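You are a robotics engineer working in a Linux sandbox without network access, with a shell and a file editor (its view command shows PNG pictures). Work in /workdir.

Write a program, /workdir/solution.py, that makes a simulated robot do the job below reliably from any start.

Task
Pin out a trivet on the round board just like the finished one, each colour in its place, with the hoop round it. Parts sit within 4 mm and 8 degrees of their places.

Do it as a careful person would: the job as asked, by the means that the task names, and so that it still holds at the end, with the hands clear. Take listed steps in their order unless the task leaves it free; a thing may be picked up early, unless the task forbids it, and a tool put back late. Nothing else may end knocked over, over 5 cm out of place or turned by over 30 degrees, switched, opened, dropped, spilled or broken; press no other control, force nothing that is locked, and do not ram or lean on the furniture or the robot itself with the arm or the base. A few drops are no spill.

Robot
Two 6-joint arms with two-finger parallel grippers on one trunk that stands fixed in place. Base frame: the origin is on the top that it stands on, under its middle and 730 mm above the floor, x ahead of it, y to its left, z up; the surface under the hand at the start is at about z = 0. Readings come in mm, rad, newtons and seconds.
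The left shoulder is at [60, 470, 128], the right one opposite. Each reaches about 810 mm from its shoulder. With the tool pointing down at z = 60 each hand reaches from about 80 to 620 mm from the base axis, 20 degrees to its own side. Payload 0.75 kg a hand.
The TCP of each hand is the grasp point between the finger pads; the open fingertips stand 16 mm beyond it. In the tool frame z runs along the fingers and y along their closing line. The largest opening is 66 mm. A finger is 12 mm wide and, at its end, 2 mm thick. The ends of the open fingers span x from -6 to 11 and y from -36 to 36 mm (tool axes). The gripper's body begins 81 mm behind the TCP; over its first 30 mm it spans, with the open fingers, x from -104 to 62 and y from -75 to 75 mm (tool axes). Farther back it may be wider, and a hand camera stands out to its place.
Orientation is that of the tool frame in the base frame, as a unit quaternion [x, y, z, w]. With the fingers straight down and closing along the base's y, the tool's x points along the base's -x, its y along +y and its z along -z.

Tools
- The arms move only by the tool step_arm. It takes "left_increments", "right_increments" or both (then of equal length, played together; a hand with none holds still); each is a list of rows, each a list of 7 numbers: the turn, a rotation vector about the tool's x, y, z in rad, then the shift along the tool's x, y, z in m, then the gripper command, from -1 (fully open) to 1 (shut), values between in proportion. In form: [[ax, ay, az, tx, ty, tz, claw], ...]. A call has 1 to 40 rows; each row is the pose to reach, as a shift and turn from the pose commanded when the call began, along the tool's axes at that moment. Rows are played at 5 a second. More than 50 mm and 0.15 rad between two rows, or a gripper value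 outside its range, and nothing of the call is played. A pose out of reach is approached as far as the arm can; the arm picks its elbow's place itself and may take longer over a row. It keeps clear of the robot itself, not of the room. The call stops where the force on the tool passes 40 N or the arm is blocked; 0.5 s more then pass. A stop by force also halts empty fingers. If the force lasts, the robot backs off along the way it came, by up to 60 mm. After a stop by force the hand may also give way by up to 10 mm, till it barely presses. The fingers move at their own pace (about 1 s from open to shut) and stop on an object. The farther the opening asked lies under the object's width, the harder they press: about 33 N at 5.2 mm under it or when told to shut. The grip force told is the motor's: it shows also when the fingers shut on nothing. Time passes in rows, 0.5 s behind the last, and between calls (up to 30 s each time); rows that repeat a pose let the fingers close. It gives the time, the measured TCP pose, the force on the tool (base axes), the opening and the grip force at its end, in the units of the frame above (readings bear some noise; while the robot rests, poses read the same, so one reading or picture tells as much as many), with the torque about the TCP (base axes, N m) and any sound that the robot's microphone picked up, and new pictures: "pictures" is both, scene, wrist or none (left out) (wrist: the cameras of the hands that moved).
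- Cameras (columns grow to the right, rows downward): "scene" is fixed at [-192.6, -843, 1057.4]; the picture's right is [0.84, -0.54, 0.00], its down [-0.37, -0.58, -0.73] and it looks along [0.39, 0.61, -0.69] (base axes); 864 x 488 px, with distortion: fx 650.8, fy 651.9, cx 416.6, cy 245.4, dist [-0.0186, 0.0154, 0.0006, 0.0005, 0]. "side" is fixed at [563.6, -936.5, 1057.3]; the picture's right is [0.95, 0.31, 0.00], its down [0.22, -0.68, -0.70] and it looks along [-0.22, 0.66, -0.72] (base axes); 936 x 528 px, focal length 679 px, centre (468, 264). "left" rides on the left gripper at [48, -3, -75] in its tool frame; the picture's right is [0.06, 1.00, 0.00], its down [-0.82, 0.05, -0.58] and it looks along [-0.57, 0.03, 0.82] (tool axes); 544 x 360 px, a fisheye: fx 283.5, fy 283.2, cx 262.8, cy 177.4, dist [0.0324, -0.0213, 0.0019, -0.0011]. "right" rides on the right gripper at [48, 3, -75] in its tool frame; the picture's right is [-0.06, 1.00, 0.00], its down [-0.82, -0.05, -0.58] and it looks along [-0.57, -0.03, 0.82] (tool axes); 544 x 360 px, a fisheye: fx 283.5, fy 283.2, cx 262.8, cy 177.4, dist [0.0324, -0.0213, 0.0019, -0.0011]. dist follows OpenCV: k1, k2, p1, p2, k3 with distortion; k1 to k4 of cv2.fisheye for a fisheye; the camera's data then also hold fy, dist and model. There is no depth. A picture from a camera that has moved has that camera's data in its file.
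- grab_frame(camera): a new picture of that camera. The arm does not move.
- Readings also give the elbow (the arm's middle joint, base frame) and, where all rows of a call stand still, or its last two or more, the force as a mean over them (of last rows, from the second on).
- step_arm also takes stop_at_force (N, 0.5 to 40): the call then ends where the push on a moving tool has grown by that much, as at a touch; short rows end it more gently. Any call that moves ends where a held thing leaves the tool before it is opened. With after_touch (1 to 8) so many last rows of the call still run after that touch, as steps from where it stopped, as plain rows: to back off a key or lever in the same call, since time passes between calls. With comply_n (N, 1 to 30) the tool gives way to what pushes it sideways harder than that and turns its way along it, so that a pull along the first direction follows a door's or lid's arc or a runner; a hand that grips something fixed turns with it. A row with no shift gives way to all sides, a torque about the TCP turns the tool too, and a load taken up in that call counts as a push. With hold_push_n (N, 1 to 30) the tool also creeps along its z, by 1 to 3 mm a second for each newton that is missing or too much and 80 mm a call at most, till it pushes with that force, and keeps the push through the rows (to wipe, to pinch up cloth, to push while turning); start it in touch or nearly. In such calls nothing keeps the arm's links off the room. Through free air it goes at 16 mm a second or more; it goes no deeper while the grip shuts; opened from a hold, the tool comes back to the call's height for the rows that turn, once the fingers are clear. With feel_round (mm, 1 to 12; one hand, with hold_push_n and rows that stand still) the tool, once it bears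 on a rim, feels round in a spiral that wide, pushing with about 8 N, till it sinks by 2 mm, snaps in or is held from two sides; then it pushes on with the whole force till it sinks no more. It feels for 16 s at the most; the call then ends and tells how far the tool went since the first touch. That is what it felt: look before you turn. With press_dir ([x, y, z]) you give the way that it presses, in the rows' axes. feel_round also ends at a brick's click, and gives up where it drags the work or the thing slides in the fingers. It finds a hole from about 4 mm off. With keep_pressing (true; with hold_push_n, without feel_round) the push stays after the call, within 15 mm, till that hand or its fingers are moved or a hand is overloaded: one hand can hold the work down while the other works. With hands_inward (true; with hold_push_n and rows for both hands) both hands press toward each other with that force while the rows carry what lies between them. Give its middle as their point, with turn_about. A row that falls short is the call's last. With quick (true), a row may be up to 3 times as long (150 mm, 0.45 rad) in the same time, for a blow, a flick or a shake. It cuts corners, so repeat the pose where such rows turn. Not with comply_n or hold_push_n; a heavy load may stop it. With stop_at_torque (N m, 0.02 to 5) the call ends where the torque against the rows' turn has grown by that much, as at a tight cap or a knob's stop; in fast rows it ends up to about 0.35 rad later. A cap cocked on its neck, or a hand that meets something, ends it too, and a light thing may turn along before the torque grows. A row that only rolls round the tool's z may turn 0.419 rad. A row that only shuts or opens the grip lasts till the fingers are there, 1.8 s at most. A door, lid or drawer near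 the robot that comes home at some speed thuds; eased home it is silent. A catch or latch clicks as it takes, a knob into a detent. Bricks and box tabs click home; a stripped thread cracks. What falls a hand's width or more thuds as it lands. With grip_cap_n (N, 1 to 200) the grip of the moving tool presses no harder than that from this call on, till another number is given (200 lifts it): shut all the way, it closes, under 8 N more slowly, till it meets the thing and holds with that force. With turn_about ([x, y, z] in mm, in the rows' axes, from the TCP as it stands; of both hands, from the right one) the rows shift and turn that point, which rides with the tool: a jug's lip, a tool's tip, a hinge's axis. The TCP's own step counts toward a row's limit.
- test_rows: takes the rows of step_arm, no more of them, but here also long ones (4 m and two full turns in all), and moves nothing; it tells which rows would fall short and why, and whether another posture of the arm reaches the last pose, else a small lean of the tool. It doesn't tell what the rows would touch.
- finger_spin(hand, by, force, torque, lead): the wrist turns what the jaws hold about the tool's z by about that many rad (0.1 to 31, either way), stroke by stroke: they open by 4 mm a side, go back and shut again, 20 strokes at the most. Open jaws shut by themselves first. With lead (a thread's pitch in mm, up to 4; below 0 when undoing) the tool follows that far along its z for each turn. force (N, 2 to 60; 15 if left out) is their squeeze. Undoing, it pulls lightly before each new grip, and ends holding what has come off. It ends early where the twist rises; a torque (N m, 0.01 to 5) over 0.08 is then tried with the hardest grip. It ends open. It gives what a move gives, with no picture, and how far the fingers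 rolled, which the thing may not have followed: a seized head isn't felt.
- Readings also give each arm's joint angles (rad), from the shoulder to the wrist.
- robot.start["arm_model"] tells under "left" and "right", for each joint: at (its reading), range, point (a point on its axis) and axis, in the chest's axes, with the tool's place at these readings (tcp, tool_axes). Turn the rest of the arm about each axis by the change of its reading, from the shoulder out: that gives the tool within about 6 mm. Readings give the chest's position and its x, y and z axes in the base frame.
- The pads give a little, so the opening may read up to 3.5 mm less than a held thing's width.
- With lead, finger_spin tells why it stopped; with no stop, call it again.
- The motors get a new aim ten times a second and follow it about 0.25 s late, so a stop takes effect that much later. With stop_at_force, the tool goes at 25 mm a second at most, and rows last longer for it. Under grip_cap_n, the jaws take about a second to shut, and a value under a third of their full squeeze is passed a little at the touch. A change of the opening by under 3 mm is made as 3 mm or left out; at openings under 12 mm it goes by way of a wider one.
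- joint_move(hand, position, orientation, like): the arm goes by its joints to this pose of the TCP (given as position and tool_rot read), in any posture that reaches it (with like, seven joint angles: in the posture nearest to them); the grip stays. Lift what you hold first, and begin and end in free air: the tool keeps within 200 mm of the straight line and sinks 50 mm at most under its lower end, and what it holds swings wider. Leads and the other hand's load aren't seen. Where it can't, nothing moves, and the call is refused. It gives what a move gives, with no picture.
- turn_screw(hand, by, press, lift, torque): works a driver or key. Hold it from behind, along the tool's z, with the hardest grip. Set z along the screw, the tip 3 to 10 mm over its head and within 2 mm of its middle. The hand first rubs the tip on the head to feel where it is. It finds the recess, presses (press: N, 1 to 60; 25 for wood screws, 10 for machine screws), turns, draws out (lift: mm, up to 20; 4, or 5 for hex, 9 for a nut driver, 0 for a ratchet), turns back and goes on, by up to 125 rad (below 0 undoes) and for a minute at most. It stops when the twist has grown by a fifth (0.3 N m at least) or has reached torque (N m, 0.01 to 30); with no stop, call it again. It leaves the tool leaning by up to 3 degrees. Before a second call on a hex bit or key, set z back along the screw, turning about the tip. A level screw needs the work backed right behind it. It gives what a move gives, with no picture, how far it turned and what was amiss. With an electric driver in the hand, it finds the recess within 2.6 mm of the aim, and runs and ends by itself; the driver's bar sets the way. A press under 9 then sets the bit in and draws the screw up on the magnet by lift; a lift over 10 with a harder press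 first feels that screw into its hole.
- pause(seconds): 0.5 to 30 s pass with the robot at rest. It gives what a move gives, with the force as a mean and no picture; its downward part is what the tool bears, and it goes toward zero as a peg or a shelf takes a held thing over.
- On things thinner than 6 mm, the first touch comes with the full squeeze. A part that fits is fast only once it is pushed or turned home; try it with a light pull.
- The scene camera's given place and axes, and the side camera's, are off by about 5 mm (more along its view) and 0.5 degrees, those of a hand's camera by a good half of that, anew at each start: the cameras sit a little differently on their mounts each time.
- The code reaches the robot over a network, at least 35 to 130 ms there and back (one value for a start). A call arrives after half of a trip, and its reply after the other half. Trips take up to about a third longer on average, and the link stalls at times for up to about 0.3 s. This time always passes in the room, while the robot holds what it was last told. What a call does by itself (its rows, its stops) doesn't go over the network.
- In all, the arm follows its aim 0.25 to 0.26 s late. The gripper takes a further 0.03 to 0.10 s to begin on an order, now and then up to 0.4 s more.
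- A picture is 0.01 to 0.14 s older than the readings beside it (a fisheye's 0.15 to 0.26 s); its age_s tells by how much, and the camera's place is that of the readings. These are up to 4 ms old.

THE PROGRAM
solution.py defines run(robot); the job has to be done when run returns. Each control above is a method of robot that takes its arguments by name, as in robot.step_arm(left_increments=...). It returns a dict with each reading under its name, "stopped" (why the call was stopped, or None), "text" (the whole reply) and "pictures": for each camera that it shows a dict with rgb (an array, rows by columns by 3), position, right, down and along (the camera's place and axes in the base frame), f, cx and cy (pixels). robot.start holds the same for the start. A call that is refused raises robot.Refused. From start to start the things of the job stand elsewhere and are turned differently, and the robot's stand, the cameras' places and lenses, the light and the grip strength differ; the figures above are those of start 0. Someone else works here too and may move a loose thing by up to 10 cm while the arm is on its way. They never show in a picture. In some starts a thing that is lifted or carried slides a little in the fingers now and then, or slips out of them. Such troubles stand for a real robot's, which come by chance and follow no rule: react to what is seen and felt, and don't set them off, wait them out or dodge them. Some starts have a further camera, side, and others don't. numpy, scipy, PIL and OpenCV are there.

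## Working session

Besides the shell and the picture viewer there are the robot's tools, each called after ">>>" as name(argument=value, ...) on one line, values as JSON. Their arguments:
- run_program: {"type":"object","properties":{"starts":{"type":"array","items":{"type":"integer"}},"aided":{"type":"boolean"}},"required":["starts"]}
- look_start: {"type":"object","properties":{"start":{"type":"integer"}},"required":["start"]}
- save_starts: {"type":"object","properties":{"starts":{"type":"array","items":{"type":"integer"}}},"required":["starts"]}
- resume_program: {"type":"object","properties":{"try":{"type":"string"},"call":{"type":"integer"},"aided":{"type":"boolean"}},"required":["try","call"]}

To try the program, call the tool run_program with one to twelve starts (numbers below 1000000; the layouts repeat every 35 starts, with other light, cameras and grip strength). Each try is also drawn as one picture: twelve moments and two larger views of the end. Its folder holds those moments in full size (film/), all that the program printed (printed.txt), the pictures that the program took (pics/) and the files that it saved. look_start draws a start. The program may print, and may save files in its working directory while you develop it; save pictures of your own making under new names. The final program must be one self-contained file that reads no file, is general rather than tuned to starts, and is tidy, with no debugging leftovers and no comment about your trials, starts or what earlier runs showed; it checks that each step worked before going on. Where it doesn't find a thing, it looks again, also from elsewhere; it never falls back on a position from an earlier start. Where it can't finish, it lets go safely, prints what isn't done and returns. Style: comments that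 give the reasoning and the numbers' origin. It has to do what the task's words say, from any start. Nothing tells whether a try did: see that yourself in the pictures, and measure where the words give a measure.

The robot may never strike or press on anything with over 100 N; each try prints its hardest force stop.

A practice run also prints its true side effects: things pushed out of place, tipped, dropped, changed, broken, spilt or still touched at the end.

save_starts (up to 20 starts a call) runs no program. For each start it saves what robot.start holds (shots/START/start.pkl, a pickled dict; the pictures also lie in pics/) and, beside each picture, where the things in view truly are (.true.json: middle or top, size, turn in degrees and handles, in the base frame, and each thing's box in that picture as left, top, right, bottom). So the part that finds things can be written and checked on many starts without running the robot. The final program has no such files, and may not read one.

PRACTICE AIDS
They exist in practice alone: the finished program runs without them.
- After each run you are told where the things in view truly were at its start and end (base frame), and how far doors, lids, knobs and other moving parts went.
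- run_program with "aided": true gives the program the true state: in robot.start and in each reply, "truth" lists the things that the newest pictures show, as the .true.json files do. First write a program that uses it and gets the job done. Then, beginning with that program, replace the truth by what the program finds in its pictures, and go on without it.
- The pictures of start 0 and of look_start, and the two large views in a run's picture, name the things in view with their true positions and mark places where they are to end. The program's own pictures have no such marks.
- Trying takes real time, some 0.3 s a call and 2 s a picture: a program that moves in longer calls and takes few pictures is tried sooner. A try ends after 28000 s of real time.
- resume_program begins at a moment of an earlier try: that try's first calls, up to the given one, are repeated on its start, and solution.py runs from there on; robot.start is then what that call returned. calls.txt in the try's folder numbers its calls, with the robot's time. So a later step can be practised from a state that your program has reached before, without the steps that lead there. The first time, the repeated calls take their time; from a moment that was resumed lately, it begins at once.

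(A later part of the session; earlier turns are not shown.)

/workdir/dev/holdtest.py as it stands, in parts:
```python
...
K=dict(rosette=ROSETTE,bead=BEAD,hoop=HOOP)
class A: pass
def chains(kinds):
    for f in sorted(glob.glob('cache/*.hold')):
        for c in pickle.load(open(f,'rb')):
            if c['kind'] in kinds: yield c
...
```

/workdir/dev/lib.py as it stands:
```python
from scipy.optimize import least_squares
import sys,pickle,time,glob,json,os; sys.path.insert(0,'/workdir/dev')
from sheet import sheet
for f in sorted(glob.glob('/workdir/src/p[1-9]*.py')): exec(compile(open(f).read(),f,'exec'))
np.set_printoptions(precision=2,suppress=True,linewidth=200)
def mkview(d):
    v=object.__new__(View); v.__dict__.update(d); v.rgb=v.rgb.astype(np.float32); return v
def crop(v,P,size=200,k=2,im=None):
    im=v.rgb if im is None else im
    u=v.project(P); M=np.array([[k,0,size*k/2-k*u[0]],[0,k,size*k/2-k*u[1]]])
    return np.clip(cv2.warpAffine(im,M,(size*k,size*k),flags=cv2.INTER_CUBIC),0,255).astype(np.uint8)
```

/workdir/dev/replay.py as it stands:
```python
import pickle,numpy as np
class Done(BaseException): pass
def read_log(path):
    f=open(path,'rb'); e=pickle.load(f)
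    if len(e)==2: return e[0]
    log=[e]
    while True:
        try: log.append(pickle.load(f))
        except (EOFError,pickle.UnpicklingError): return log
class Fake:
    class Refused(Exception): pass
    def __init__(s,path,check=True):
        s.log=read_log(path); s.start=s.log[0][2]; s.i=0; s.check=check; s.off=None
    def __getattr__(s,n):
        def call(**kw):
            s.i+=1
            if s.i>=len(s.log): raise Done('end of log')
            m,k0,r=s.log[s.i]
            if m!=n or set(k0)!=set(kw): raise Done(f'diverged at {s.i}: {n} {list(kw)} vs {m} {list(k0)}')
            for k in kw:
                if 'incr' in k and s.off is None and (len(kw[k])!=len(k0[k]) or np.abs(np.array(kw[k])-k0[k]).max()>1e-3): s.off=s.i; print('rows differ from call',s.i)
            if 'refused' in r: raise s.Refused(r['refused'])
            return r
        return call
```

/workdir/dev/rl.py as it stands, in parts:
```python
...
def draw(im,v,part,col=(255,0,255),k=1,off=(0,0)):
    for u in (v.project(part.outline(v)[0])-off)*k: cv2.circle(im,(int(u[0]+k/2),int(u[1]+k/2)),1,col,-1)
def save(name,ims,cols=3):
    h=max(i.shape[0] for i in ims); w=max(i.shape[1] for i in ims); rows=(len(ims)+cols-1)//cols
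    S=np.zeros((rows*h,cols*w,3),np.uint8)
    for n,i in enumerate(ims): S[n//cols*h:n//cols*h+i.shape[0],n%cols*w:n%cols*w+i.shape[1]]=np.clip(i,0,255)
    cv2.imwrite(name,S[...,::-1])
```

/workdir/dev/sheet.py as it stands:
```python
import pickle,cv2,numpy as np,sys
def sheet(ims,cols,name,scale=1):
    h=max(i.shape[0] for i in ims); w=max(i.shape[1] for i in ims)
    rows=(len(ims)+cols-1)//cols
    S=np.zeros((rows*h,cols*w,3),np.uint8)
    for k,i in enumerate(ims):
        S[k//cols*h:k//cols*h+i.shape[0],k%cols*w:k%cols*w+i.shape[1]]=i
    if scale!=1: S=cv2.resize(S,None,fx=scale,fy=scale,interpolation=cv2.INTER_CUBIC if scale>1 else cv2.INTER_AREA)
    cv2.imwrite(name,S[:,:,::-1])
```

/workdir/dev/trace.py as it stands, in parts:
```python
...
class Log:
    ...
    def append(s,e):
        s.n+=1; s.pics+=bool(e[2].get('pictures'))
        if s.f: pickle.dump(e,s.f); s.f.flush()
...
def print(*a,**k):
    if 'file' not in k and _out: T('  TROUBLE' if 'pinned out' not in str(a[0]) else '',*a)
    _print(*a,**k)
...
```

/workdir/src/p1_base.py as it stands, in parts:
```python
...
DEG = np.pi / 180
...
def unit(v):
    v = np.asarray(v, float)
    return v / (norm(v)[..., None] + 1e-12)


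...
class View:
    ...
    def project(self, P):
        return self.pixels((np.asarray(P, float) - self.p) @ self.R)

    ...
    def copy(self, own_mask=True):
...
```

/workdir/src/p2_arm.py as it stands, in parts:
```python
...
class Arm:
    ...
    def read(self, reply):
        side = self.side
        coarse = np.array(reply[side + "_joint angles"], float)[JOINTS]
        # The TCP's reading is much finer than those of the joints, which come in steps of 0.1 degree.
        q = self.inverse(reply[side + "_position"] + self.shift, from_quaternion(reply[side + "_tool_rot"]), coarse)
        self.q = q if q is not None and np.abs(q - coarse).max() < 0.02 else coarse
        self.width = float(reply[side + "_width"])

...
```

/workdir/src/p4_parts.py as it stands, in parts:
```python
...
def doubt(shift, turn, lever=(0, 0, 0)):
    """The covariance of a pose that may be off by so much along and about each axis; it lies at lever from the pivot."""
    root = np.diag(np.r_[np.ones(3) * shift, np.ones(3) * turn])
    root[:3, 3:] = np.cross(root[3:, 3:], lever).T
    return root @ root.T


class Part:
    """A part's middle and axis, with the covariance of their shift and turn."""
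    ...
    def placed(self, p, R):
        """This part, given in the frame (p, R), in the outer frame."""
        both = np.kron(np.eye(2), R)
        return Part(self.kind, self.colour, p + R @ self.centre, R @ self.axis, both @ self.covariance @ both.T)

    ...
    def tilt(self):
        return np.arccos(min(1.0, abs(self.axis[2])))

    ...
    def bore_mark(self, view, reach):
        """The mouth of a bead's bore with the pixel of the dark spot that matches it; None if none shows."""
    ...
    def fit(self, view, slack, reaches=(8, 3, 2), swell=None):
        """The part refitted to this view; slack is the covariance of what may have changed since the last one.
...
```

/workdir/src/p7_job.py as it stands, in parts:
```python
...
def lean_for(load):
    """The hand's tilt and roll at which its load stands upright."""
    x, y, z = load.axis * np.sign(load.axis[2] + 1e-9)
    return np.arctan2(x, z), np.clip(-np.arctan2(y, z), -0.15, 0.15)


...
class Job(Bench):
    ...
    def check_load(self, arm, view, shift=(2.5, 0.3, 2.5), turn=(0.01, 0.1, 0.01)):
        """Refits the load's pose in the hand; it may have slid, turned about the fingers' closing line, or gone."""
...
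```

```bash
cd /workdir && cat src/p7_job.py
```

```text
# ---------------------------------------------------------------- the job

class Grip:
    """How a kind of part is held.

    depths: tool z of its middle, the firmest first; the others keep the fingertips off what it lies on.
    opening: to come down round it, 5 mm or more a side. widths: what the gripper reads on it.
    tilts: least, best and greatest lean of the hand (degrees) at which the camera sees it well enough to place it.
    release: how high over its seat it is let go, so that the fingertips stay over the rosettes.
    """

    def __init__(self, depths, opening, widths, tilts, release):
        self.depths, self.opening, self.widths, self.tilts, self.release = depths, opening, widths, tilts, release


GRIPS = {ROSETTE: Grip((11.5, 13, 14.3), 66, (51, 58), (-6, 8, 31), 10.5),
         BEAD: Grip((11, 13, 14.5), 30, (12, 22), (-26, -3, 26), 8),
         HOOP: Grip((14, 16, 18), 22, (1, 9), (-16, 0, 26), 3)}
PAD = 3.0           # tool x of the middle of the fingertips
HOVER = 22.0        # the last look at a part is taken from this far over it
MAX_LEAN = 46 * DEG
# A part finds its pin from 2 mm off; after a miss it is tried that much ahead, behind and to the sides.
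RETRIES = [(0, 0), (0, 0), (1.8, 0), (-1.8, 0), (0, 1.8), (0, -1.8)]


def holds(arm):
    """Whether the fingers still stand as far apart as their load is wide."""
    return bool(arm.load) and GRIPS[arm.load.kind].widths[0] < arm.width < GRIPS[arm.load.kind].widths[1]


def lean_for(load):
    """The hand's tilt and roll at which its load stands upright."""
    x, y, z = load.axis * np.sign(load.axis[2] + 1e-9)
    return np.arctan2(x, z), np.clip(-np.arctan2(y, z), -0.15, 0.15)


def cheapest(options, extra):
    """Of options (cost, ...), the one for which cost + extra(...)[0] is least: (that sum, the rest of what extra gave)."""
    best = None
    for cost, *option in sorted(options, key=lambda option: option[0]):
        if best and cost >= best[0]:
            break
        more = extra(*option)
        if more and (not best or cost + more[0] < best[0]):
            best = (cost + more[0], *more[1:])
    return best


class Job(Bench):
    def __init__(self, robot):
        super().__init__(robot)
        self.seats, self.failed_grasps = [], []

    # Planning.

    def work_posture(self, arm, p, R, load, fingers, heights):
        """(cost, posture) for gripping or letting go in this pose; None if it is out of reach or in the way of things."""
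        turn = wrap(bearing(np.cross(R[:, 1], UP)) - bearing(p - arm.shoulder))
        P = p + fingers @ R.T
        cost = next((cost for margin, cost in ((6, 0), (4, 1), (2, 4)) if heights.gap(P, margin) > 1), None)
        q = None if cost is None else arm.posture(p, R)
        raised = None if q is None else arm.posture(p + max(self.rise(p, R, load), HOVER) * UP, R)
        if raised is None:
            return None
        tight = {28: 0, 16: 0.2, 8: 1, 4: 4}.get(min(self.room(arm, q), self.room(arm, raised)))
        return None if tight is None else (cost + tight + (turn / (110 * DEG)) ** 2, q)

    def plan_release(self, arm, load, centre, heights, tilt, roll):
        """(cost, posture) that holds the load with its middle at centre and the hand at this lean."""
        width = 2 * load.kind.radius if load.kind is not HOOP else 5
        fingers = finger_points(width, width + 10)

        def extra(yaw):
            R = pointing(bearing(centre - arm.shoulder) + yaw * DEG, tilt, roll)
            return self.work_posture(arm, centre - R @ load.centre, R, load, fingers, heights)

        return cheapest([(abs(yaw) / 1000, yaw) for yaw in range(-160, 161, 10)], extra)

    def plan_seating(self, arm, load, seat, heights):
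        grip = GRIPS[seat.kind]
        if not grip.tilts[0] - 5 <= lean_for(load)[0] / DEG <= grip.tilts[2] + 5:
            return None
        return self.plan_release(arm, load, seat.centre + grip.release * UP, heights, *lean_for(load))

    def plan_grasp(self, part, seat):
        """The arm, its posture and the load's pose in the hand; if it can be, so that the part can go straight to its seat."""
        grip, heights, seating = GRIPS[part.kind], self.obstacles(part), {}
        low, best, high = grip.tilts
        fingers = finger_points(2 * part.kind.radius if part.kind is not HOOP else 5, grip.opening)
        # The fingers close across the part's axis. Failing that, a bead can be taken any way to get it into the open.
        axes = [(0, part.axis), (0, -part.axis)] + ([(8, UP)] if part.kind is BEAD and part.tilt() > 20 * DEG else [])
        options = []
        for (cost, axis), yaw, tilt in itertools.product(axes, range(0, 360, 12), range(-90, 91, 6)):
            if axis[2] < -0.7:
                continue
            R = turn_between(UP, axis) @ pointing(bearing(axis) + yaw * DEG, tilt * DEG)
            lean = np.arccos(np.clip(-R[2, 2], -1, 1))
            if abs(R[2, 1]) < 0.2 and lean < MAX_LEAN:
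                cost += min(((tilt - best) / 14) ** 2, 4 + abs(tilt - best) / 20) + (lean / (35 * DEG)) ** 2
                cost += 5 * sum(norm(rotvec(R.T @ other)) < 25 * DEG for other in self.failed_grasps)
                for arm, (k, depth), side in itertools.product(self.arms, enumerate(grip.depths),
                                                               (-HOOP_WALL, HOOP_WALL) if part.kind is HOOP else (0,)):
                    options.append((cost + k + 0.2 * arm.parked, arm, R, np.array([PAD, side, depth])))

        def extra(arm, R, centre):
            load = Part(part.kind, part.colour, centre, R.T @ part.axis)
            grasp = self.work_posture(arm, part.centre - R @ centre, R, load, fingers, heights)
            if not grasp:
                return None
            tilt = round(lean_for(load)[0] / DEG)
            key = (arm, tilt, centre[1])
            if key not in seating:
                seating[key] = low <= tilt <= high and abs(load.axis[1]) < 0.1 and self.plan_seating(arm, load, seat, heights)
            # Setting it down on the way to take it anew costs as much as a tight squeeze and a poor view together.
            return grasp[0] + (seating[key][0] if seating[key] else 9), arm, grasp[1], load, bool(seating[key])

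        plan = cheapest(options, extra)
        if not plan:
            raise Trouble(f"no hand can get at the {part}")
        return plan[1:]

    # Handling.

    def pick(self, part, arm, q, load):
        grip, pad = GRIPS[part.kind], load.centre * [1, 0, 1]
        R = arm.forward(q)[1]
        self.failed_grasps.append(R)
        arm.opening = grip.opening
        view = self.travel(arm, arm.shifted(q, pad, HOVER * UP))
        # Away from the board the arm is off by a few mm, differently in each posture, but little in height.
        seen = part.fit(view, doubt([3, 3, 0.5], [0.01, 0.01, 0]), (16, 7, 3, 2))
        if seen.match < 0.45:
            raise Trouble(f"the {part} is no longer where it was")
        goal = seen.centre + R @ (pad - load.centre)
        arm.settle(pad, goal + HOVER * UP, 1.5, 5, 2)
        arm.nudge(pad, goal + 2 * UP)
        arm.settle(pad, goal, 1.2, 0.8, 5)
        if norm(arm.place_of(pad) - goal) > 3:
            raise Trouble(f"the fingers did not get down round the {part}")
        load = seen.within(*arm.pose())
        view = arm.grip(0, look=True)
        # The closing fingers centre the part between them and set its axis across them.
        load.centre[1] = np.sign(load.centre[1]) * HOOP_WALL if part.kind is HOOP else 0
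        load.axis = unit(load.axis * [1, abs(load.axis[1]) > 0.25, 1])
        load.covariance = doubt(0, 0)
        arm.load, load.swell = load, None
        self.check_load(arm, view, [1.5, 1, 1], [0.02, 0.06, 0.02])
        arm.nudge(pad, goal + 14 * UP)
        self.failed_grasps.pop()

    def check_load(self, arm, view, shift=(2.5, 0.3, 2.5), turn=(0.01, 0.1, 0.01)):
        """Refits the load's pose in the hand; it may have slid, turned about the fingers' closing line, or gone."""
        load = arm.load
        if not holds(arm):
            raise Trouble(f"the {load} is not in the fingers")
        view = view.copy(False)
        view.p, view.R = arm.mount
        slack = doubt(shift, turn, load.centre * [0, 1, 0])
        # A wide search can catch on other edges, so it has to do better than one that stays close to the last fit.
        best = load.fit(view, doubt(0.3, 0.003), (3, 2), load.swell)
        top = best.match if load.swell is not None else -np.inf
        for angle in (0, 18, -18, 36, -36, 54, -54, 75, -75):
            start = Part(load.kind, load.colour, load.centre, rot([0, angle * DEG, 0]) @ load.axis, load.covariance)
            fit = start.fit(view, slack, (14, 6, 3, 2), load.swell)
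            # An outline suits two mirrored tilts; the one that asks for less movement is the likelier.
            score = fit.match - 0.15 * fit.angle_to(load) - 0.005 * norm(fit.centre - load.centre)
            if score > top:
                best, top = fit, score
            if top > max(0.8 if load.kind is BEAD else 0.45, 0.75 * load.match):
                break
        if best.match < 0.35:
            raise Trouble(f"the {load} does not show in the fingers")
        # Distance is judged poorly by size: where nothing has moved across the picture, the first fit holds.
        moved = norm(np.cross(best.centre - load.centre, unit(load.centre - view.p)))
        if load.swell is None or moved > 0.5 or best.angle_to(load) > min(4 * DEG, 1.5 / load.kind.radius):
            arm.load = best

    def board_shift(self, arm, view, point):
        """How far from its place in the model this view shows a point over the board."""
        placed = self.by_board(view, [arm.load.placed(*view.tool)])
        return view.p + view.R @ placed.R.T @ (point - placed.p) - point

    @staticmethod
    def underside(load):
        """The middle of the load's lower face, in tool axes."""
        return load.centre + load.axis * np.sign(load.axis[2]) * load.kind.half

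    def lower(self, arm, goal):
        """Brings the load's underside to the goal. A nudge would tip the hand, too much so for the wide hoop."""
        point = self.underside(arm.load)
        if arm.load.kind is HOOP:
            p, R = arm.pose()
            arm.go(p + goal - arm.place_of(point), R)
        else:
            arm.nudge(point, goal)

    def insert(self, arm, seat):
        """Threads the load onto its pin, or lays it round the rest; tells whether it is there, ready to be let go."""
        grip, foot = GRIPS[seat.kind], seat.centre - seat.kind.half * UP
        tip = foot + PIN_HEIGHT * UP
        for ahead, aside in RETRIES:
            plan = self.plan_seating(arm, arm.load, seat, self.obstacles())
            if not plan:
                return False
            p, R = arm.forward(plan[1])
            forward, way = unit(np.cross(R[:, 1], UP)), (PIN_HEIGHT + 14 - grip.release) * UP
            # A bead waits a little beyond its pin, so that the camera sees the pin itself.
            hover = (arm.posture(p + way, R) if seat.kind is HOOP else
                     arm.shifted(plan[1], self.underside(arm.load), way + 12 * forward * (seat.kind is BEAD)))
            planned, leeway = arm.load, (2 if seat.kind is HOOP else 5) * DEG
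            view = self.travel(arm, plan[1] if hover is None else hover)
            self.check_load(arm, view)
            if arm.load.angle_to(planned) > leeway:
                continue
            shift = self.board_shift(arm, view, tip)
            offset = ahead * forward + aside * np.cross(UP, forward)
            self.lower(arm, tip + shift + offset + 6 * UP)
            view = arm.look()
            self.check_load(arm, view)
            if arm.load.angle_to(planned) > 1.5 * leeway:
                continue
            shift = (shift + self.board_shift(arm, view, tip)) / 2 + offset
            # The last bit of the way onto the pin is left to the shoulder, so that no other joint can jump.
            point = self.underside(arm.load)
            arc = arm.levers(arm.joints(), point)[1][1]
            arc = UP if seat.kind is HOOP else arc / arc[2]
            arm.settle(point, tip + shift + 3.5 * arc, 0.6, 1.8, 8)
            self.lower(arm, arm.place_of(point) - (arm.place_of(point) - tip - shift + 4 * UP)[2] * arc)
            goal = foot + shift + grip.release * UP
            self.lower(arm, goal)
            arm.settle(self.underside(arm.load), goal, 2, 1.5, 2)
            self.check_load(arm, arm.look())
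            # What has missed its pin holds the soft arm up, is pushed aside, or tips in the fingers.
            tipped = arm.load.placed(*arm.pose()).tilt() > (4 if seat.kind is HOOP else 13) * DEG
            if norm(arm.place_of(self.underside(arm.load)) - goal) < 4.5 and not tipped:
                return True
            self.lower(arm, tip + shift + 12 * UP)
        return False

    def set_down(self, arm, seat):
        """Lowers the load onto a bare spot of the table that both this arm and the one nearest to its seat reach well."""
        load, heights = arm.load, self.obstacles()
        bare = ((heights.top < 0) & (self.wood == 0)).astype(np.uint8)
        space = cv2.distanceTransform(bare, cv2.DIST_L2, 5) * Heights.CELL
        spots = block((20, -460, 0), (580, 460, 0), 20)
        spots = spots[space[heights.cells(spots)] > load.kind.radius + 16]
        helper = min(self.arms, key=lambda other: norm(other.shoulder - seat.centre)) if load.kind is not HOOP else arm
        cost = sum(np.maximum(np.abs(norm(level(spots - other.shoulder)) - 380) - 110, 0) for other in (arm, helper))
        cost += 0.2 * norm(spots - seat.centre) + 2 * np.maximum(170 - norm(spots), 0) - np.minimum(space[heights.cells(spots)], 45)
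        # The fingertips stay over the table, which turns a tipped part upright as it is lowered.
        tilt, roll = lean_for(load)
        tilt = np.clip(tilt, -32 * DEG, 44 * DEG)
        height = max(load.kind.half + 1.5, 2.5 - ((TIPS - load.centre) @ pointing(0, tilt, roll)[2]).min())
        for spot in spots[np.argsort(cost)][:120]:
            plan = self.plan_release(arm, load, spot + height * UP, heights, tilt, roll)
            if plan:
                self.check_load(arm, self.travel(arm, arm.shifted(plan[1], load.centre, HOVER * UP)))
                arm.nudge(arm.load.centre, spot + (height + 2) * UP)
                arm.settle(arm.load.centre, spot + height * UP, 3, 1, 3)
                return
        raise Trouble(f"there is no room to set the {load} down")

    def let_go(self, arm):
        """Opens a little, rises clear, and notes where the part has to be looked for."""
        part, point = arm.load.placed(*arm.pose()), arm.load.centre * [1, 0, 1]
        part.centre[2] = part.kind.half + BOARD_HEIGHT * self.on_board(part)
        arm.load = None
        self.loose.append(part)
        arm.grip(max(arm.width + 9, 15))
        arm.nudge(point, arm.place_of(point) + 24 * UP)
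        return part

    # Checking.

    @staticmethod
    def sits(part, seat):
        """Well within the 4 mm and 8 degrees that are asked; only a pin lets a part lie that close to its seat."""
        # A bead's pin hides the bore that tells its tilt, and leaves it none; the hoop has 3 mm of play round the rest.
        tilt, play = {BEAD: (90, 2.8), ROSETTE: (5, 2.8), HOOP: (2, 3.8)}[part.kind]
        off = part.centre - seat.centre
        return norm(level(off)) < play and abs(off[2]) < 2.8 and part.tilt() <= tilt * DEG

    def shows(self, view, seat):
        """Whether this view, placed by the board, shows the right part lying in the seat."""
        part = seat.fit(view, doubt([1, 1, 1.5], 0.07), (5, 3, 2))
        sound = part.match > seat.kind.sure - 0.28 and part.seen > 0.6
        return sound and self.sits(part, seat) and part.colour_seen(view) == seat.colour

    def review(self):
        """Looks over the whole board; what no view shows in its seat is dealt with again."""
        doubtful = list(self.seated)
        for view in itertools.islice(self.views_of(self.board.centre, 250), 3):
            view = self.by_board(view)
            doubtful = [seat for seat in doubtful if not self.shows(view, seat)]
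            if not doubtful:
                break
        for seat in doubtful:
            self.seated.remove(seat)
            self.loose.append(Part(seat.kind, seat.colour, seat.centre))

    # The whole job.

    def search(self, near):
        """Spots to look at: this one, then all the table outward from it, and all that again from other sides."""
        for turn, offset in ((0, 0), (60, 60), (-60, -60)):
            self.ruled_out = []
            spots = block((20, -400, 0), (530, 380, 0), 200) + [offset, offset, 0]
            yield from ((spot, turn) for spot in [near, *sorted(spots, key=lambda spot: norm(spot - near))])

    def locate(self, seat):
        """A loose part of the kind and colour for this seat."""
        spots = None
        for _ in range(90):
            hints = [part for part in self.loose if part.alike(seat)]
            if hints:
                hint = min(hints, key=lambda part: norm(part.centre - seat.centre))
                part = self.inspect(hint)
                if part:
                    return part
                # It has rolled off or been moved, most likely not far.
                self.survey(hint.centre)
                spots = spots or self.search(hint.centre)
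            else:
                spots = spots or self.search(seat.centre)
                spot = next(spots, None)
                if spot is None:
                    break
                self.survey(*spot)
        return None

    def lay_aside(self, arm, seat):
        """Gets a load that is still held down to a bare spot or, failing that, to just over what lies under it."""
        if self.rise(*arm.pose(), arm.load) < 20:
            try:
                return self.set_down(arm, seat)
            except Trouble as trouble:
                print(f"While setting the {arm.load} down: {trouble}.")
        p, R = arm.pose()
        fall = self.obstacles(arm.load.placed(p, R)).gap(p + self.shape(arm.load) @ R.T, 4)
        if fall > 8 and holds(arm):
            arm.go(p - (fall - 4) * UP, R)

    def recover(self, seat):
        """Empties the hands: what is still held is set down, and what has gone is looked for under the hand."""
        for arm in self.arms:
            try:
                if holds(arm):
                    self.lay_aside(arm, seat)
            except Trouble as trouble:
                print(f"While lowering the {arm.load}: {trouble}.")
            if arm.load:
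                self.let_go(arm)

    def fill(self, seat):
        """Finds the part for this seat and puts it there, as often as it takes."""
        self.failed_grasps = []
        for _ in range(10):
            try:
                self.recover(seat)
                part = self.locate(seat)
                if part is None:
                    print(f"No {seat} was found.")
                    return
                if self.sits(part, seat):
                    self.seated.append(seat)
                    return
                self.loose.append(part)
                arm, q, load, direct = self.plan_grasp(part, seat)
                self.pick(part, arm, q, load)
                self.loose.remove(part)
                inserted = direct and self.insert(arm, seat)
                if not inserted:
                    self.set_down(arm, seat)
                part = self.let_go(arm)
                for view in itertools.islice(self.views_of(seat.centre, 250 if seat.kind is HOOP else 175), int(inserted)):
                    if self.shows(self.by_board(view), seat):
                        self.loose.remove(part)
                        self.seated.append(seat)
                        return
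            except Trouble as trouble:
                print(f"Trying again for the {seat}: {trouble}.")
        self.recover(seat)

    def work(self):
        for arm in self.arms:
            self.park(arm)
        self.find_board_and_stand()
        for arm in self.arms:
            self.calibrate(arm)
        colours = self.read_sample()
        self.seats = [Part(kind, colour, pin + kind.half * UP) for kind, colour, pin in zip(KINDS, colours, self.board.world(PINS))]
        self.seats.append(Part(HOOP, "striped", self.board.centre + HOOP.half * UP))
        for row, y in enumerate((-400, -220, -40, 150, 340)):
            for x in (70, 270, 470)[::1 if row % 2 else -1]:
                self.survey(np.array([x, y, 0.0]))
        # The low rosettes go first and the hoop last, so that nothing stands in the fingers' way.
        for _ in range(3):
            for seat in self.seats:
                if seat not in self.seated:
                    self.fill(seat)
            self.review()
            if len(self.seated) == len(self.seats):
                break


def run(robot):
    job = Job(robot)
    try:
        job.work()
    except Trouble as trouble:
        print(f"Stopping: {trouble}.")
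    for arm in job.arms:
        try:
            if arm.load:
                job.let_go(arm)
            job.park(arm)
        except Trouble as trouble:
            print(f"While clearing away, {trouble}.")
    missing = [str(seat) for seat in job.seats if seat not in job.seated]
    if not job.seats:
        print("Not done: no part has been placed.")
    else:
        print("Not done: " + ", ".join(missing) + "." if missing else "The trivet is pinned out, with the hoop round it.")
```

```bash
cd /workdir && cp -r src bak/src_c6 && cat dev/holdtest.py dev/mkhold.py dev/mk.sh dev/trace.py; ls cache | head -50; ls runs | tail -5
```

```text
exec(open('dev/lib.py').read())
K=dict(rosette=ROSETTE,bead=BEAD,hoop=HOOP)
class A: pass
def chains(kinds):
    for f in sorted(glob.glob('cache/*.hold')):
        for c in pickle.load(open(f,'rb')):
            if c['kind'] in kinds: yield c
def play(c):
    t=c['tilt']*DEG; load=Part(K[c['kind']],c['colour'],c['hold'],[np.sin(t),0,np.cos(t)],doubt(0,0)); load.swell=None
    arm=A(); arm.load=load; out=[]
    for n,s in enumerate(c['steps']):
        v=mkview(s['view']); arm.mount,arm.width=s['mount'],s['width']; old=arm.load
        try: Job.check_load(None,arm,v,*(([1.5,1,1],[.02,.06,.02]) if n==0 else ()))
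        except Trouble as e: out.append((s,None,str(e))); continue
        out.append((s,arm.load.placed(*v.tool),f"{arm.load.centre} {np.array(lean_for(arm.load))/DEG} m{arm.load.match:.2f} {'same' if old is arm.load else 'new'}"))
    return out
if __name__=='__main__':
    E=collections.defaultdict(list)
    for c in chains(sys.argv[1:]):
        shown=0
        for n,(s,p,txt) in enumerate(play(c)):
            e=99 if p is None else abs(p.tilt()/DEG-s['tilt']); dz=99 if p is None else p.centre[2]-s['true'][2]
            E[c['kind']].append((e,abs(dz),n>0 and 'new' in txt))
            if (e>dict(bead=7,rosette=4.5,hoop=2.5)[c['kind']] or abs(dz)>dict(bead=3,rosette=3,hoop=4.5)[c['kind']]) and not shown: shown=1; print(c['run'],s['i'],n,c['colour'],c['kind'],txt,f"err {e:.0f} true t{s['tilt']:.0f} dz {dz:.1f}")
    for k,e in E.items(): e=np.array(e); print(k,len(e),'tilt',np.percentile(e[:,0],[50,90,99]),'dz',np.percentile(e[:,1],[50,90,99]),'changed',e[:,2].sum())
exec(open('dev/rl.py').read())
import re
for run in sys.argv[1:]:
    j=load_run(run); chains=[]; kind=None
    for l in open(f'runs/{run}/trace.txt'):
        m=re.match(r' *(\d+) +\d+ FILL (\w+) (\w+)',l)
        if m: colour,kind=m[2],m[3]
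        m=re.search(r'grasp (\w+) hold \[([^]]*)\] tilt (-?\d+)',l)
        if m: chains.append(dict(run=run,kind=kind,colour=colour,side=m[1],hold=np.array(m[2].split(),float),tilt=float(m[3]),steps=[]))
        m=re.match(r' *(\d+) +\d+ +load .*true \w+ \[([^]]*)\] t(\d+)',l)
        if m:
            v=view_at(j,int(m[1])); arm=j.A[v.side]; d=dict(v.__dict__); d['rgb']=np.clip(v.rgb,0,255).astype(np.uint8); d['truth']=None
            chains[-1]['steps'].append(dict(i=int(m[1]),view=d,mount=arm.mount,width=arm.width,true=np.array(m[2].split(','),float),tilt=float(m[3])))
    pickle.dump([c for c in chains if c['steps']],open(f'cache/{run}.hold','wb'))
#!/bin/sh
cd /workdir; if [ "$1" = final ]; then cat src/p[1-9]*.py > solution.py; else cat src/p[1-9]*.py dev/trace.py > solution.py; fi; python -m py_compile solution.py && wc -l solution.py


# ======== development tracer (not part of the final program) ========
import pickle,time,traceback
np.set_printoptions(precision=1,suppress=True,linewidth=200)
class Log:
    def __init__(s): s.n=s.pics=0; s.f=open('log.pkl','wb') if 'TRACE' not in globals() else None
    def __len__(s): return s.n
    def append(s,e):
        s.n+=1; s.pics+=bool(e[2].get('pictures'))
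        if s.f: pickle.dump(e,s.f); s.f.flush()
class Tap:
    def __init__(s,robot): s._r=robot; s.start=robot.start; s.Refused=robot.Refused; s.log=Log(); s.log.append(('start',{},robot.start)); s.truth=robot.start.get('truth'); s.t=0
    def __getattr__(s,n):
        f=getattr(s._r,n)
        def call(**kw):
            if len(s.log)>MAXCALLS: raise SystemError('dev abort')
            try: r=f(**kw)
            except s.Refused as e: s.log.append((n,kw,{'refused':str(e)})); raise
            s.log.append((n,kw,r)); s.t=r.get('time_s',s.t)
            if r.get('pictures'): s.truth=r.get('truth')
            if r.get('stopped') or any('reach' in k for k in r): T('   STOP',r.get('stopped'),[(k,r[k]) for k in r if 'reach' in k])
            return r
        return call
_tap=None; _out=None; MAXCALLS=900
def T(*a): print(f'{len(_tap.log)-1:4d} {_tap.t:6.0f}',*a,file=_out,flush=True)
def _true(part,c=None):
    c=part.centre if c is None else c
    xs=[x for x in (_tap.truth or []) if part.kind.name in x['name'] and norm(np.array(x['centre'])-c)<45]
    if not xs: return ''
    x=min(xs,key=lambda x:norm(np.array(x['centre'])-c)); return f"[true {x['name'].split()[0]} {x['centre']} t{x['tilt']}]"
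def _d(p): return f'{p} {p.centre} t{p.tilt()/DEG:.0f} m{p.match:.2f} {_true(p)}' if p else 'None'
def _wrap(cls,name,after,before=None):
    f=cls.__dict__[name]; static=isinstance(f,staticmethod); f=f.__func__ if static else f
    def g(*a,**k):
        pre=before(*a,**k) if before else None
        r=f(*a,**k); after(r,pre,*a,**k); return r
    setattr(cls,name,staticmethod(g) if static else g)
_wrap(Bench,'find_board_and_stand',lambda r,_,s:T('board',s.board.centre,'stand',s.stand.middle,f'{s.stand.yaw/DEG:.0f}'))
_wrap(Bench,'calibrate',lambda r,_,s,a:T('cal',a.side,len(a.sights),s.board.centre,f'{s.board.yaw/DEG:.1f}',a.offsets/DEG,a.shift,f'chi {np.sqrt(np.mean([x.misfit(a,s.board)**2 for x in a.sights])):.2f}'))
_wrap(Bench,'read_sample',lambda r,_,s:T('sample',''.join(c[0] for c in r),s.stand.middle,f'{s.stand.yaw/DEG:.0f}'))
_wrap(Bench,'notice',lambda r,_,s,v:T('   notice',' '.join(f'{p.colour[0]}{p.kind.name[0].upper()}{p.centre.round().astype(int).tolist()}{p.match:.2f}'.replace(' ','')+('' if _tap.truth is None or p.colour in _true(p) else '?FALSE') for p in r)))
_wrap(Bench,'inspect',lambda r,_,s,h:T('  inspect',h.centre,'->',_d(r)))
_wrap(Job,'fill',lambda r,_,s,seat:T('DONE' if seat in s.seated else 'FAILED',seat,_true(seat)),lambda s,seat:T('FILL',seat,seat.centre))
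_wrap(Job,'plan_grasp',lambda r,_,s,p,seat:T('  grasp',r[0].side,'hold',r[2].centre,f'tilt {lean_for(r[2])[0]/DEG:.0f} turn {wrap(bearing(np.cross(r[0].forward(r[1])[1][:,1],UP))-bearing(p.centre-r[0].shoulder))/DEG:.0f}','direct' if r[3] else 'INDIRECT'))
_wrap(Job,'check_load',lambda r,old,s,a,v,*k:T('   load',a.load.centre,np.array(lean_for(a.load))/DEG,f'm{a.load.match:.2f} sw{a.load.swell:.1f} w{a.width:.1f}','same' if old is a.load else 'new','at',a.load.placed(*a.pose()).centre,f't{a.load.placed(*a.pose()).tilt()/DEG:.0f}',_true(a.load,a.load.placed(*a.pose()).centre)),lambda s,a,*k:a.load)
_wrap(Job,'board_shift',lambda r,_,s,a,v,p:T('   shift',r))
_wrap(Arm,'settle',lambda r,n,a,p,g,*k:T('   settle',r,len(_tap.log)-n,a.place_of(p)-g),lambda *a:len(_tap.log))
_wrap(Bench,'travel',lambda r,_,s,a,g:T('   ARRIVE OFF',a.pose()[0]-a.forward(g)[0]) if norm(a.pose()[0]-a.forward(g)[0])>4 else None)
_wrap(Job,'insert',lambda r,_,s,a,seat:T('  insert',r))
_wrap(Job,'set_down',lambda r,_,s,a,seat:T('  SETDOWN',a.place_of(a.load.centre)))
_print=print
def print(*a,**k):
    if 'file' not in k and _out: T('  TROUBLE' if 'pinned out' not in str(a[0]) else '',*a)
    _print(*a,**k)
def _shows(r,_,s,v,seat):
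    p=seat.fit(v,doubt([1,1,1.5],.07),(5,3,2)); T('   shows' if r else '   NOSHOW',seat,p.centre-seat.centre,f't{p.tilt()/DEG:.0f} m{p.match:.2f} s{p.seen:.2f}',p.colour_seen(v),_true(p))
_wrap(Job,'shows',_shows)
_run=run
def run(robot):
    global _tap,_out
    _tap=Tap(robot); _out=open(TRACE if 'TRACE' in globals() else 'trace.txt','w'); t=time.time(); c=time.process_time()
    try: _run(_tap)
    except Exception: T(traceback.format_exc()); raise
    finally:
        T(f'END real {time.time()-t:.0f}s cpu {time.process_time()-c:.0f}s pictures',_tap.log.pics)
012_start0.hold
012_start17.hold
012_start23.hold
012_start4.hold
013_start114.hold
013_start150.hold
013_start187.hold
013_start223.hold
013_start265.hold
013_start301.hold
013_start340.hold
013_start379.hold
013_start41.hold
013_start415.hold
013_start453.hold
013_start78.hold
013_start379
013_start41
013_start415
013_start453
013_start78
```

```bash
cd /workdir && cat dev/rl.py dev/lib.py dev/sub.py; df -h /workdir | tail -1
```

```text
exec(open('/workdir/dev/lib.py').read())
from replay import Fake,Done
def load_run(run,upto='cal'):
    """re-derives the calibration from a run's first calls (any code version), returns job and log"""
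    f=Fake(f'/workdir/runs/{run}/log.pkl'); log=f.log
    j=Job(f); A={a.side:a for a in j.arms}
    for i,(n,kw,r) in enumerate(log):
        P=r.get('pictures') or {}
        if n=='grab_frame' and 'scene' in P:
            v=View(P['scene']); j.board=Board(board_candidates(v)[0][1]); j.map_room(find_stand(v,30))
        elif n=='step_arm' and P:
            arm=A[list(P)[0]]; arm.read(r); view=arm.view(r); board=Board(j.board.centre,j.board.yaw)
            if abs(norm(view.p-board.centre))>330 or norm(np.cross(view.R@arm.mount[1].T@SIGHT,board.centre-view.p))>100:
                if len(A['right'].sights)>=3: break
                continue
            if not arm.sights: board.centre=min((p for _,p in board_candidates(view)),key=lambda p:norm(p-board.centre))
            view,_=board.locate_camera(view,(25,15),(15,3*DEG)); board.yaw+=board.turn_seen(view)
            view,spots=board.locate_camera(view,(10,5,3,3),(15,5*DEG))
            if spots>=6: arm.sights.append(Sight(view,board)); calibrate(j.arms,j.board)
        if i>19: break
    for a in j.arms:
        if a.sights: a.gains=(WOOD/np.median([s.colour for s in a.sights],0)).astype(np.float32)
    j.log=log; j.A=A
    return j
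def view_at(j,i):
    r=j.log[i][2]; side=list(r['pictures'])[0]; arm=j.A[side]
    k=i
    while side+'_position' not in j.log[k][2]: k-=1
    arm.read(j.log[k][2]); v=arm.view(r); v.side=side; v.truth=r.get('truth'); v.i=i
    return v
def draw(im,v,part,col=(255,0,255),k=1,off=(0,0)):
    for u in (v.project(part.outline(v)[0])-off)*k: cv2.circle(im,(int(u[0]+k/2),int(u[1]+k/2)),1,col,-1)
def save(name,ims,cols=3):
    h=max(i.shape[0] for i in ims); w=max(i.shape[1] for i in ims); rows=(len(ims)+cols-1)//cols
    S=np.zeros((rows*h,cols*w,3),np.uint8)
    for n,i in enumerate(ims): S[n//cols*h:n//cols*h+i.shape[0],n%cols*w:n%cols*w+i.shape[1]]=np.clip(i,0,255)
    cv2.imwrite(name,S[...,::-1])
from scipy.optimize import least_squares
import sys,pickle,time,glob,json,os; sys.path.insert(0,'/workdir/dev')
from sheet import sheet
for f in sorted(glob.glob('/workdir/src/p[1-9]*.py')): exec(compile(open(f).read(),f,'exec'))
np.set_printoptions(precision=2,suppress=True,linewidth=200)
def mkview(d):
    v=object.__new__(View); v.__dict__.update(d); v.rgb=v.rgb.astype(np.float32); return v
def crop(v,P,size=200,k=2,im=None):
    im=v.rgb if im is None else im
    u=v.project(P); M=np.array([[k,0,size*k/2-k*u[0]],[0,k,size*k/2-k*u[1]]])
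    return np.clip(cv2.warpAffine(im,M,(size*k,size*k),flags=cv2.INTER_CUBIC),0,255).astype(np.uint8)
def sub(f,a,b,n=1):
    f='/workdir/'+f; s=open(f).read(); assert s.count(a)==n,(f,a,s.count(a)); open(f,'w').write(s.replace(a,b))
/dev/vda        252G  6.5G   75G   8% /
```

```bash
cd /workdir && time python dev/holdtest.py bead
```

```text
012_start17 262 2 green bead [ 0.96  0.14 14.73] [-50.34   0.86] m0.90 new err 34 true t1 dz -0.5
012_start23 284 0 cream bead [ 3.45 -0.09 10.85] [-17.75   0.01] m0.82 new err 46 true t52 dz 0.4
013_start114 221 1 green bead [4.03 0.09 8.65] [-4.74  1.  ] m0.92 new err 3 true t4 dz 3.2
013_start114 252 2 cream bead [6.   0.43 8.01] [-28.6    4.47] m0.86 new err 1 true t3 dz 3.8
013_start114 271 1 cream bead [ 4.21 -0.    4.1 ] [-4.73  0.39] m0.70 new err 1 true t4 dz 6.1
013_start114 339 0 green bead [ 3.2   0.65 11.45] [-35.84  -0.07] m0.56 new err 36 true t0 dz -1.1
013_start150 197 3 cream bead [3.55 0.04 8.83] [-5.39  1.09] m0.69 new err 12 true t1 dz 1.5
013_start265 250 1 cream bead [6.29 0.2  4.12] [-9.37  0.16] m0.81 new err 15 true t3 dz 6.5
013_start301 206 3 cream bead [ 3.08 -0.11 10.34] [14.85  0.47] m0.79 new err 7 true t1 dz 1.4
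013_start301 285 0 cream bead [ 2.05 -0.14  8.28] [-74.84   0.01] m0.54 new err 75 true t0 dz 0.7
013_start379 213 0 green bead [ 1.92  0.07 11.14] [8.81 0.54] m0.89 new err 9 true t0 dz -2.1
013_start41 241 1 green bead [8.92 0.1  3.59] [-17.39   0.42] m0.76 new err 13 true t3 dz 7.6
013_start41 255 1 green bead [ 5.29 -0.18  5.2 ] [-15.99   0.14] m0.97 new err 10 true t2 dz 6.1
013_start41 272 1 green bead [ 8.42 -0.04  1.53] [-12.68  -0.72] m0.73 new err 11 true t3 dz 9.3
013_start41 304 1 green bead [ 6.53 -0.23  5.57] [-14.95   0.46] m0.82 new err 9 true t0 dz 4.9
013_start453 215 2 green bead [ 1.55  0.17 13.2 ] [-57.32  -0.46] m0.93 new err 39 true t0 dz -2.8
bead 426 tilt [ 1.18  4.64 40.11] dz [0.67 1.71 6.4 ] changed 44.0
real	0m36.674s
user	0m35.765s
sys	0m0.550s
```

```bash
cd /workdir && cat > dev/h2.py <<'E'
exec(open('dev/holdtest.py').read().split("if __name__")[0])
exec("def draw"+open('dev/rl.py').read().split("def draw")[1])
want=[a.split(':') for a in sys.argv[1:]]
ims=[]
for c in chains(['bead']):
    t=c['tilt']*DEG; load=Part(K[c['kind']],c['colour'],c['hold'],[np.sin(t),0,np.cos(t)],doubt(0,0)); load.swell=None
    arm=A(); arm.load=load
    if not any(c['run'].endswith('t'+w[0]) and s['i']==int(w[1]) for w in want for s in c['steps']): continue
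    for n,s in enumerate(c['steps']):
        v=mkview(s['view']); arm.mount,arm.width=s['mount'],s['width']; old=arm.load
        try: Job.check_load(None,arm,v,*(([1.5,1,1],[.02,.06,.02]) if n==0 else ()))
        except Trouble as e: print(e)
        hit=any(c['run'].endswith('t'+w[0]) and s['i']==int(w[1]) for w in want)
        w=v.copy(False); w.p,w.R=arm.mount
        same=old.fit(w,doubt(.3,.003),(3,2),old.swell)
        b=same.bore_mark(w,4)
        print(c['run'],s['i'],n,'*' if hit else ' ',f"old m{old.match:.2f} sw{old.swell if old.swell is not None else 9:.1f} tight m{same.match:.2f} seen{same.seen:.2f} facing {abs(same.axis@unit(w.p-same.centre)):.2f} bore",None if b is None else (b[1]-w.project(b[0])),'->',arm.load.centre,f"{lean_for(arm.load)[0]/DEG:.0f} m{arm.load.match:.2f} w{arm.width:.1f}",'true t',s['tilt'],f"est t{arm.load.placed(*v.tool).tilt()/DEG:.0f}")
        if hit:
            k=3; size=110; u=w.project(old.centre); im=crop(w,old.centre,size,k)
            off=u-size/2
            draw(im,w,old,(255,0,255),k,off); draw(im,w,arm.load,(0,0,255),k,off)
            cv2.putText(im,f"{c['run'][4:]} {s['i']}",(4,14),0,.5,(255,0,0),1); ims.append(im)
save('t.png',ims,4)
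E
python dev/h2.py 17:262 23:284 114:271 114:339 150:197 265:250 301:285 41:241 41:255 41:272 453:215 379:213
```

```text
012_start17 259 0   old m0.00 sw9.0 tight m0.92 seen0.49 facing 0.97 bore [ 0.32 -0.7 ] -> [ 1.35  0.12 14.58] -14 m0.93 w17.3 true t 52.0 est t50
012_start17 261 1   old m0.93 sw-0.3 tight m0.76 seen0.49 facing 0.98 bore [ 1.99 -2.03] -> [ 1.35  0.12 14.58] -14 m0.93 w17.3 true t 6.0 est t4
012_start17 262 2 * old m0.93 sw-0.3 tight m0.77 seen0.49 facing 0.98 bore [ 2.51 -1.99] -> [ 0.96  0.14 14.73] -50 m0.90 w17.3 true t 1.0 est t35
012_start17 264 3   old m0.90 sw-0.3 tight m0.59 seen0.47 facing 0.91 bore [ 0.1  -2.96] -> [ 0.88  0.15 15.09] -59 m0.90 w17.3 true t 1.0 est t42
012_start17 268 4   old m0.90 sw-0.3 tight m0.64 seen0.47 facing 0.83 bore [0.15 3.61] -> [ 1.88  0.07 12.33] -28 m0.93 w17.3 true t 1.0 est t8
012_start23 284 0 * old m0.00 sw9.0 tight m0.68 seen0.49 facing 0.73 bore None -> [ 3.45 -0.09 10.85] -18 m0.82 w17.7 true t 52.0 est t6
012_start23 286 1   old m0.82 sw1.4 tight m0.52 seen0.50 facing 0.99 bore None -> [ 2.51  0.61 12.28] -19 m0.52 w17.7 true t 87.0 est t43
012_start23 288 2   old m0.52 sw1.3 tight m0.62 seen0.50 facing 0.99 bore None -> [ 2.51  0.61 12.28] -19 m0.52 w17.7 true t 86.0 est t42
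013_start114 269 0   old m0.00 sw9.0 tight m0.58 seen0.47 facing 0.92 bore [0.01 2.05] -> [1.7  0.07 7.79] -10 m0.94 w17.6 true t 0.0 est t4
013_start114 271 1 * old m0.94 sw0.1 tight m0.55 seen0.46 facing 0.92 bore [-0.09  0.1 ] -> [ 4.21 -0.    4.1 ] -5 m0.70 w17.6 true t 4.0 est t5
013_start114 273 2   old m0.70 sw0.2 tight m0.96 seen0.47 facing 0.91 bore [ 0.18 -0.16] -> [1.4  0.13 7.99] -5 m0.96 w17.6 true t 3.0 est t4
013_start114 284 3   old m0.96 sw0.0 tight m0.91 seen0.47 facing 0.92 bore [ 0.35 -0.22] -> [0.83 0.05 7.69] -7 m0.92 w17.3 true t 3.0 est t3
013_start114 339 0 * old m0.00 sw9.0 tight m0.68 seen0.46 facing 0.87 bore [0.48 0.41] -> [ 3.2   0.65 11.45] -36 m0.56 w17.3 true t 0.0 est t36
013_start114 341 1   old m0.56 sw-0.5 tight m0.59 seen0.49 facing 0.99 bore None -> [5.07 0.54 6.85] 2 m0.93 w17.3 true t 4.0 est t3
013_start114 343 2   old m0.93 sw-0.4 tight m0.85 seen0.46 facing 0.87 bore [ 0.08 -0.26] -> [5.07 0.54 6.85] 2 m0.93 w17.3 true t 3.0 est t2
013_start114 354 3   old m0.93 sw-0.4 tight m0.96 seen0.44 facing 0.87 bore [ 0.11 -0.18] -> [5.07 0.54 6.85] 2 m0.93 w17.3 true t 1.0 est t1
013_start150 188 0   old m0.00 sw9.0 tight m0.92 seen0.46 facing 0.85 bore [0.2  0.51] -> [ 2.81 -0.01 10.58] 7 m0.96 w17.4 true t 0.0 est t1
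013_start150 190 1   old m0.96 sw0.4 tight m0.90 seen0.46 facing 0.84 bore [ 0.11 -0.12] -> [ 2.81 -0.01 10.58] 7 m0.96 w17.4 true t 5.0 est t3
013_start150 192 2   old m0.96 sw0.4 tight m0.85 seen0.46 facing 0.84 bore [-0.07 -0.08] -> [ 2.81 -0.01 10.58] 7 m0.96 w17.4 true t 3.0 est t2
013_start150 197 3 * old m0.96 sw0.4 tight m0.42 seen0.49 facing 0.82 bore [ 0.34 -1.39] -> [3.55 0.04 8.83] -5 m0.69 w17.4 true t 1.0 est t13
013_start265 248 0   old m0.00 sw9.0 tight m0.82 seen0.46 facing 0.84 bore [0.13 0.03] -> [ 2.32  0.07 10.7 ] 6 m0.81 w17.6 true t 1.0 est t0
013_start265 250 1 * old m0.81 sw0.1 tight m0.70 seen0.46 facing 0.85 bore [ 0.4  -0.13] -> [6.29 0.2  4.12] -9 m0.81 w17.6 true t 3.0 est t18
013_start265 252 2   old m0.81 sw0.2 tight m0.65 seen0.46 facing 0.97 bore [0.08 3.96] -> [ 2.57  0.13 10.2 ] 6 m0.83 w17.6 true t 1.0 est t1
013_start265 258 3   old m0.83 sw0.1 tight m0.78 seen0.47 facing 0.85 bore [ 0.26 -0.25] -> [ 2.57  0.13 10.2 ] 6 m0.83 w17.6 true t 1.0 est t1
013_start301 285 0 * old m0.00 sw9.0 tight m0.31 seen0.46 facing 0.88 bore [0.04 3.31] -> [ 2.05 -0.14  8.28] -75 m0.54 w17.7 true t 0.0 est t75
013_start301 287 1   old m0.54 sw0.2 tight m0.51 seen0.46 facing 0.70 bore None -> [2.82 0.07 7.21] -8 m0.74 w17.7 true t 47.0 est t56
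013_start379 213 0 * old m0.00 sw9.0 tight m0.87 seen0.46 facing 0.89 bore [ 0.06 -1.07] -> [ 1.92  0.07 11.14] 9 m0.89 w17.9 true t 0.0 est t9
013_start379 215 1   old m0.89 sw-0.7 tight m0.55 seen0.47 facing 0.82 bore [ 0.34 -3.21] -> [ 5.67 -0.37  4.69] -3 m0.87 w17.9 true t 1.0 est t3
013_start379 217 2   old m0.87 sw-0.6 tight m0.93 seen0.46 facing 0.92 bore [-0.08 -0.17] -> [ 5.67 -0.37  4.69] -3 m0.87 w17.9 true t 3.0 est t2
013_start379 226 3   old m0.87 sw-0.6 tight m0.90 seen0.46 facing 0.93 bore [ 0.07 -0.12] -> [ 5.67 -0.37  4.69] -3 m0.87 w17.9 true t 5.0 est t2
013_start41 239 0   old m0.00 sw9.0 tight m0.58 seen0.50 facing 0.90 bore [ 0.59 -1.77] -> [ 5.05  0.23 11.49] -3 m0.82 w17.2 true t 0.0 est t3
013_start41 241 1 * old m0.82 sw-0.2 tight m0.61 seen0.47 facing 0.93 bore [-2.11 -0.16] -> [8.92 0.1  3.59] -17 m0.76 w17.2 true t 3.0 est t16
013_start41 242 2   old m0.76 sw-0.2 tight m0.81 seen0.47 facing 0.99 bore [-0.28  1.99] -> [ 6.79 -0.11  8.32] -10 m0.96 w17.2 true t 16.0 est t5
013_start41 253 0   old m0.00 sw9.0 tight m0.96 seen0.46 facing 0.93 bore [-0.36 -0.35] -> [ 2.46 -0.23 11.15] -7 m0.98 w17.2 true t 0.0 est t1
013_start41 255 1 * old m0.98 sw-0.3 tight m0.69 seen0.46 facing 0.95 bore [ 0.7  -1.18] -> [ 5.29 -0.18  5.2 ] -16 m0.97 w17.2 true t 2.0 est t12
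013_start41 256 2   old m0.97 sw-0.3 tight m0.98 seen0.44 facing 0.98 bore [-0.26 -0.04] -> [ 5.29 -0.18  5.2 ] -16 m0.97 w17.2 true t 9.0 est t2
013_start41 270 0   old m0.00 sw9.0 tight m0.96 seen0.47 facing 0.89 bore [ 0.6  -0.38] -> [ 2.97  0.17 11.25] -1 m0.96 w17.9 true t 0.0 est t1
013_start41 272 1 * old m0.96 sw-0.2 tight m0.57 seen0.47 facing 0.90 bore [-2.07 -0.41] -> [ 8.42 -0.04  1.53] -13 m0.73 w17.9 true t 3.0 est t14
013_start41 273 2   old m0.73 sw-0.2 tight m1.00 seen0.46 facing 0.96 bore [-0.21  0.38] -> [ 8.42 -0.04  1.53] -13 m0.73 w17.9 true t 17.0 est t4
013_start453 210 0   old m0.00 sw9.0 tight m0.92 seen0.47 facing 0.99 bore [ 0.42 -0.88] -> [ 3.13  0.23 10.92] -20 m0.92 w17.6 true t 0.0 est t2
013_start453 213 1   old m0.92 sw0.1 tight m0.95 seen0.47 facing 0.99 bore [0.69 0.04] -> [ 3.13  0.23 10.92] -20 m0.92 w17.6 true t 2.0 est t4
013_start453 215 2 * old m0.92 sw0.1 tight m0.75 seen0.47 facing 0.99 bore [ 3.65 -2.  ] -> [ 1.55  0.17 13.2 ] -57 m0.93 w17.6 true t 0.0 est t39
013_start453 216 3   old m0.93 sw0.0 tight m0.88 seen0.49 facing 0.85 bore [-0.03 -0.23] -> [ 1.55  0.17 13.2 ] -57 m0.93 w17.6 true t 12.0 est t27
```

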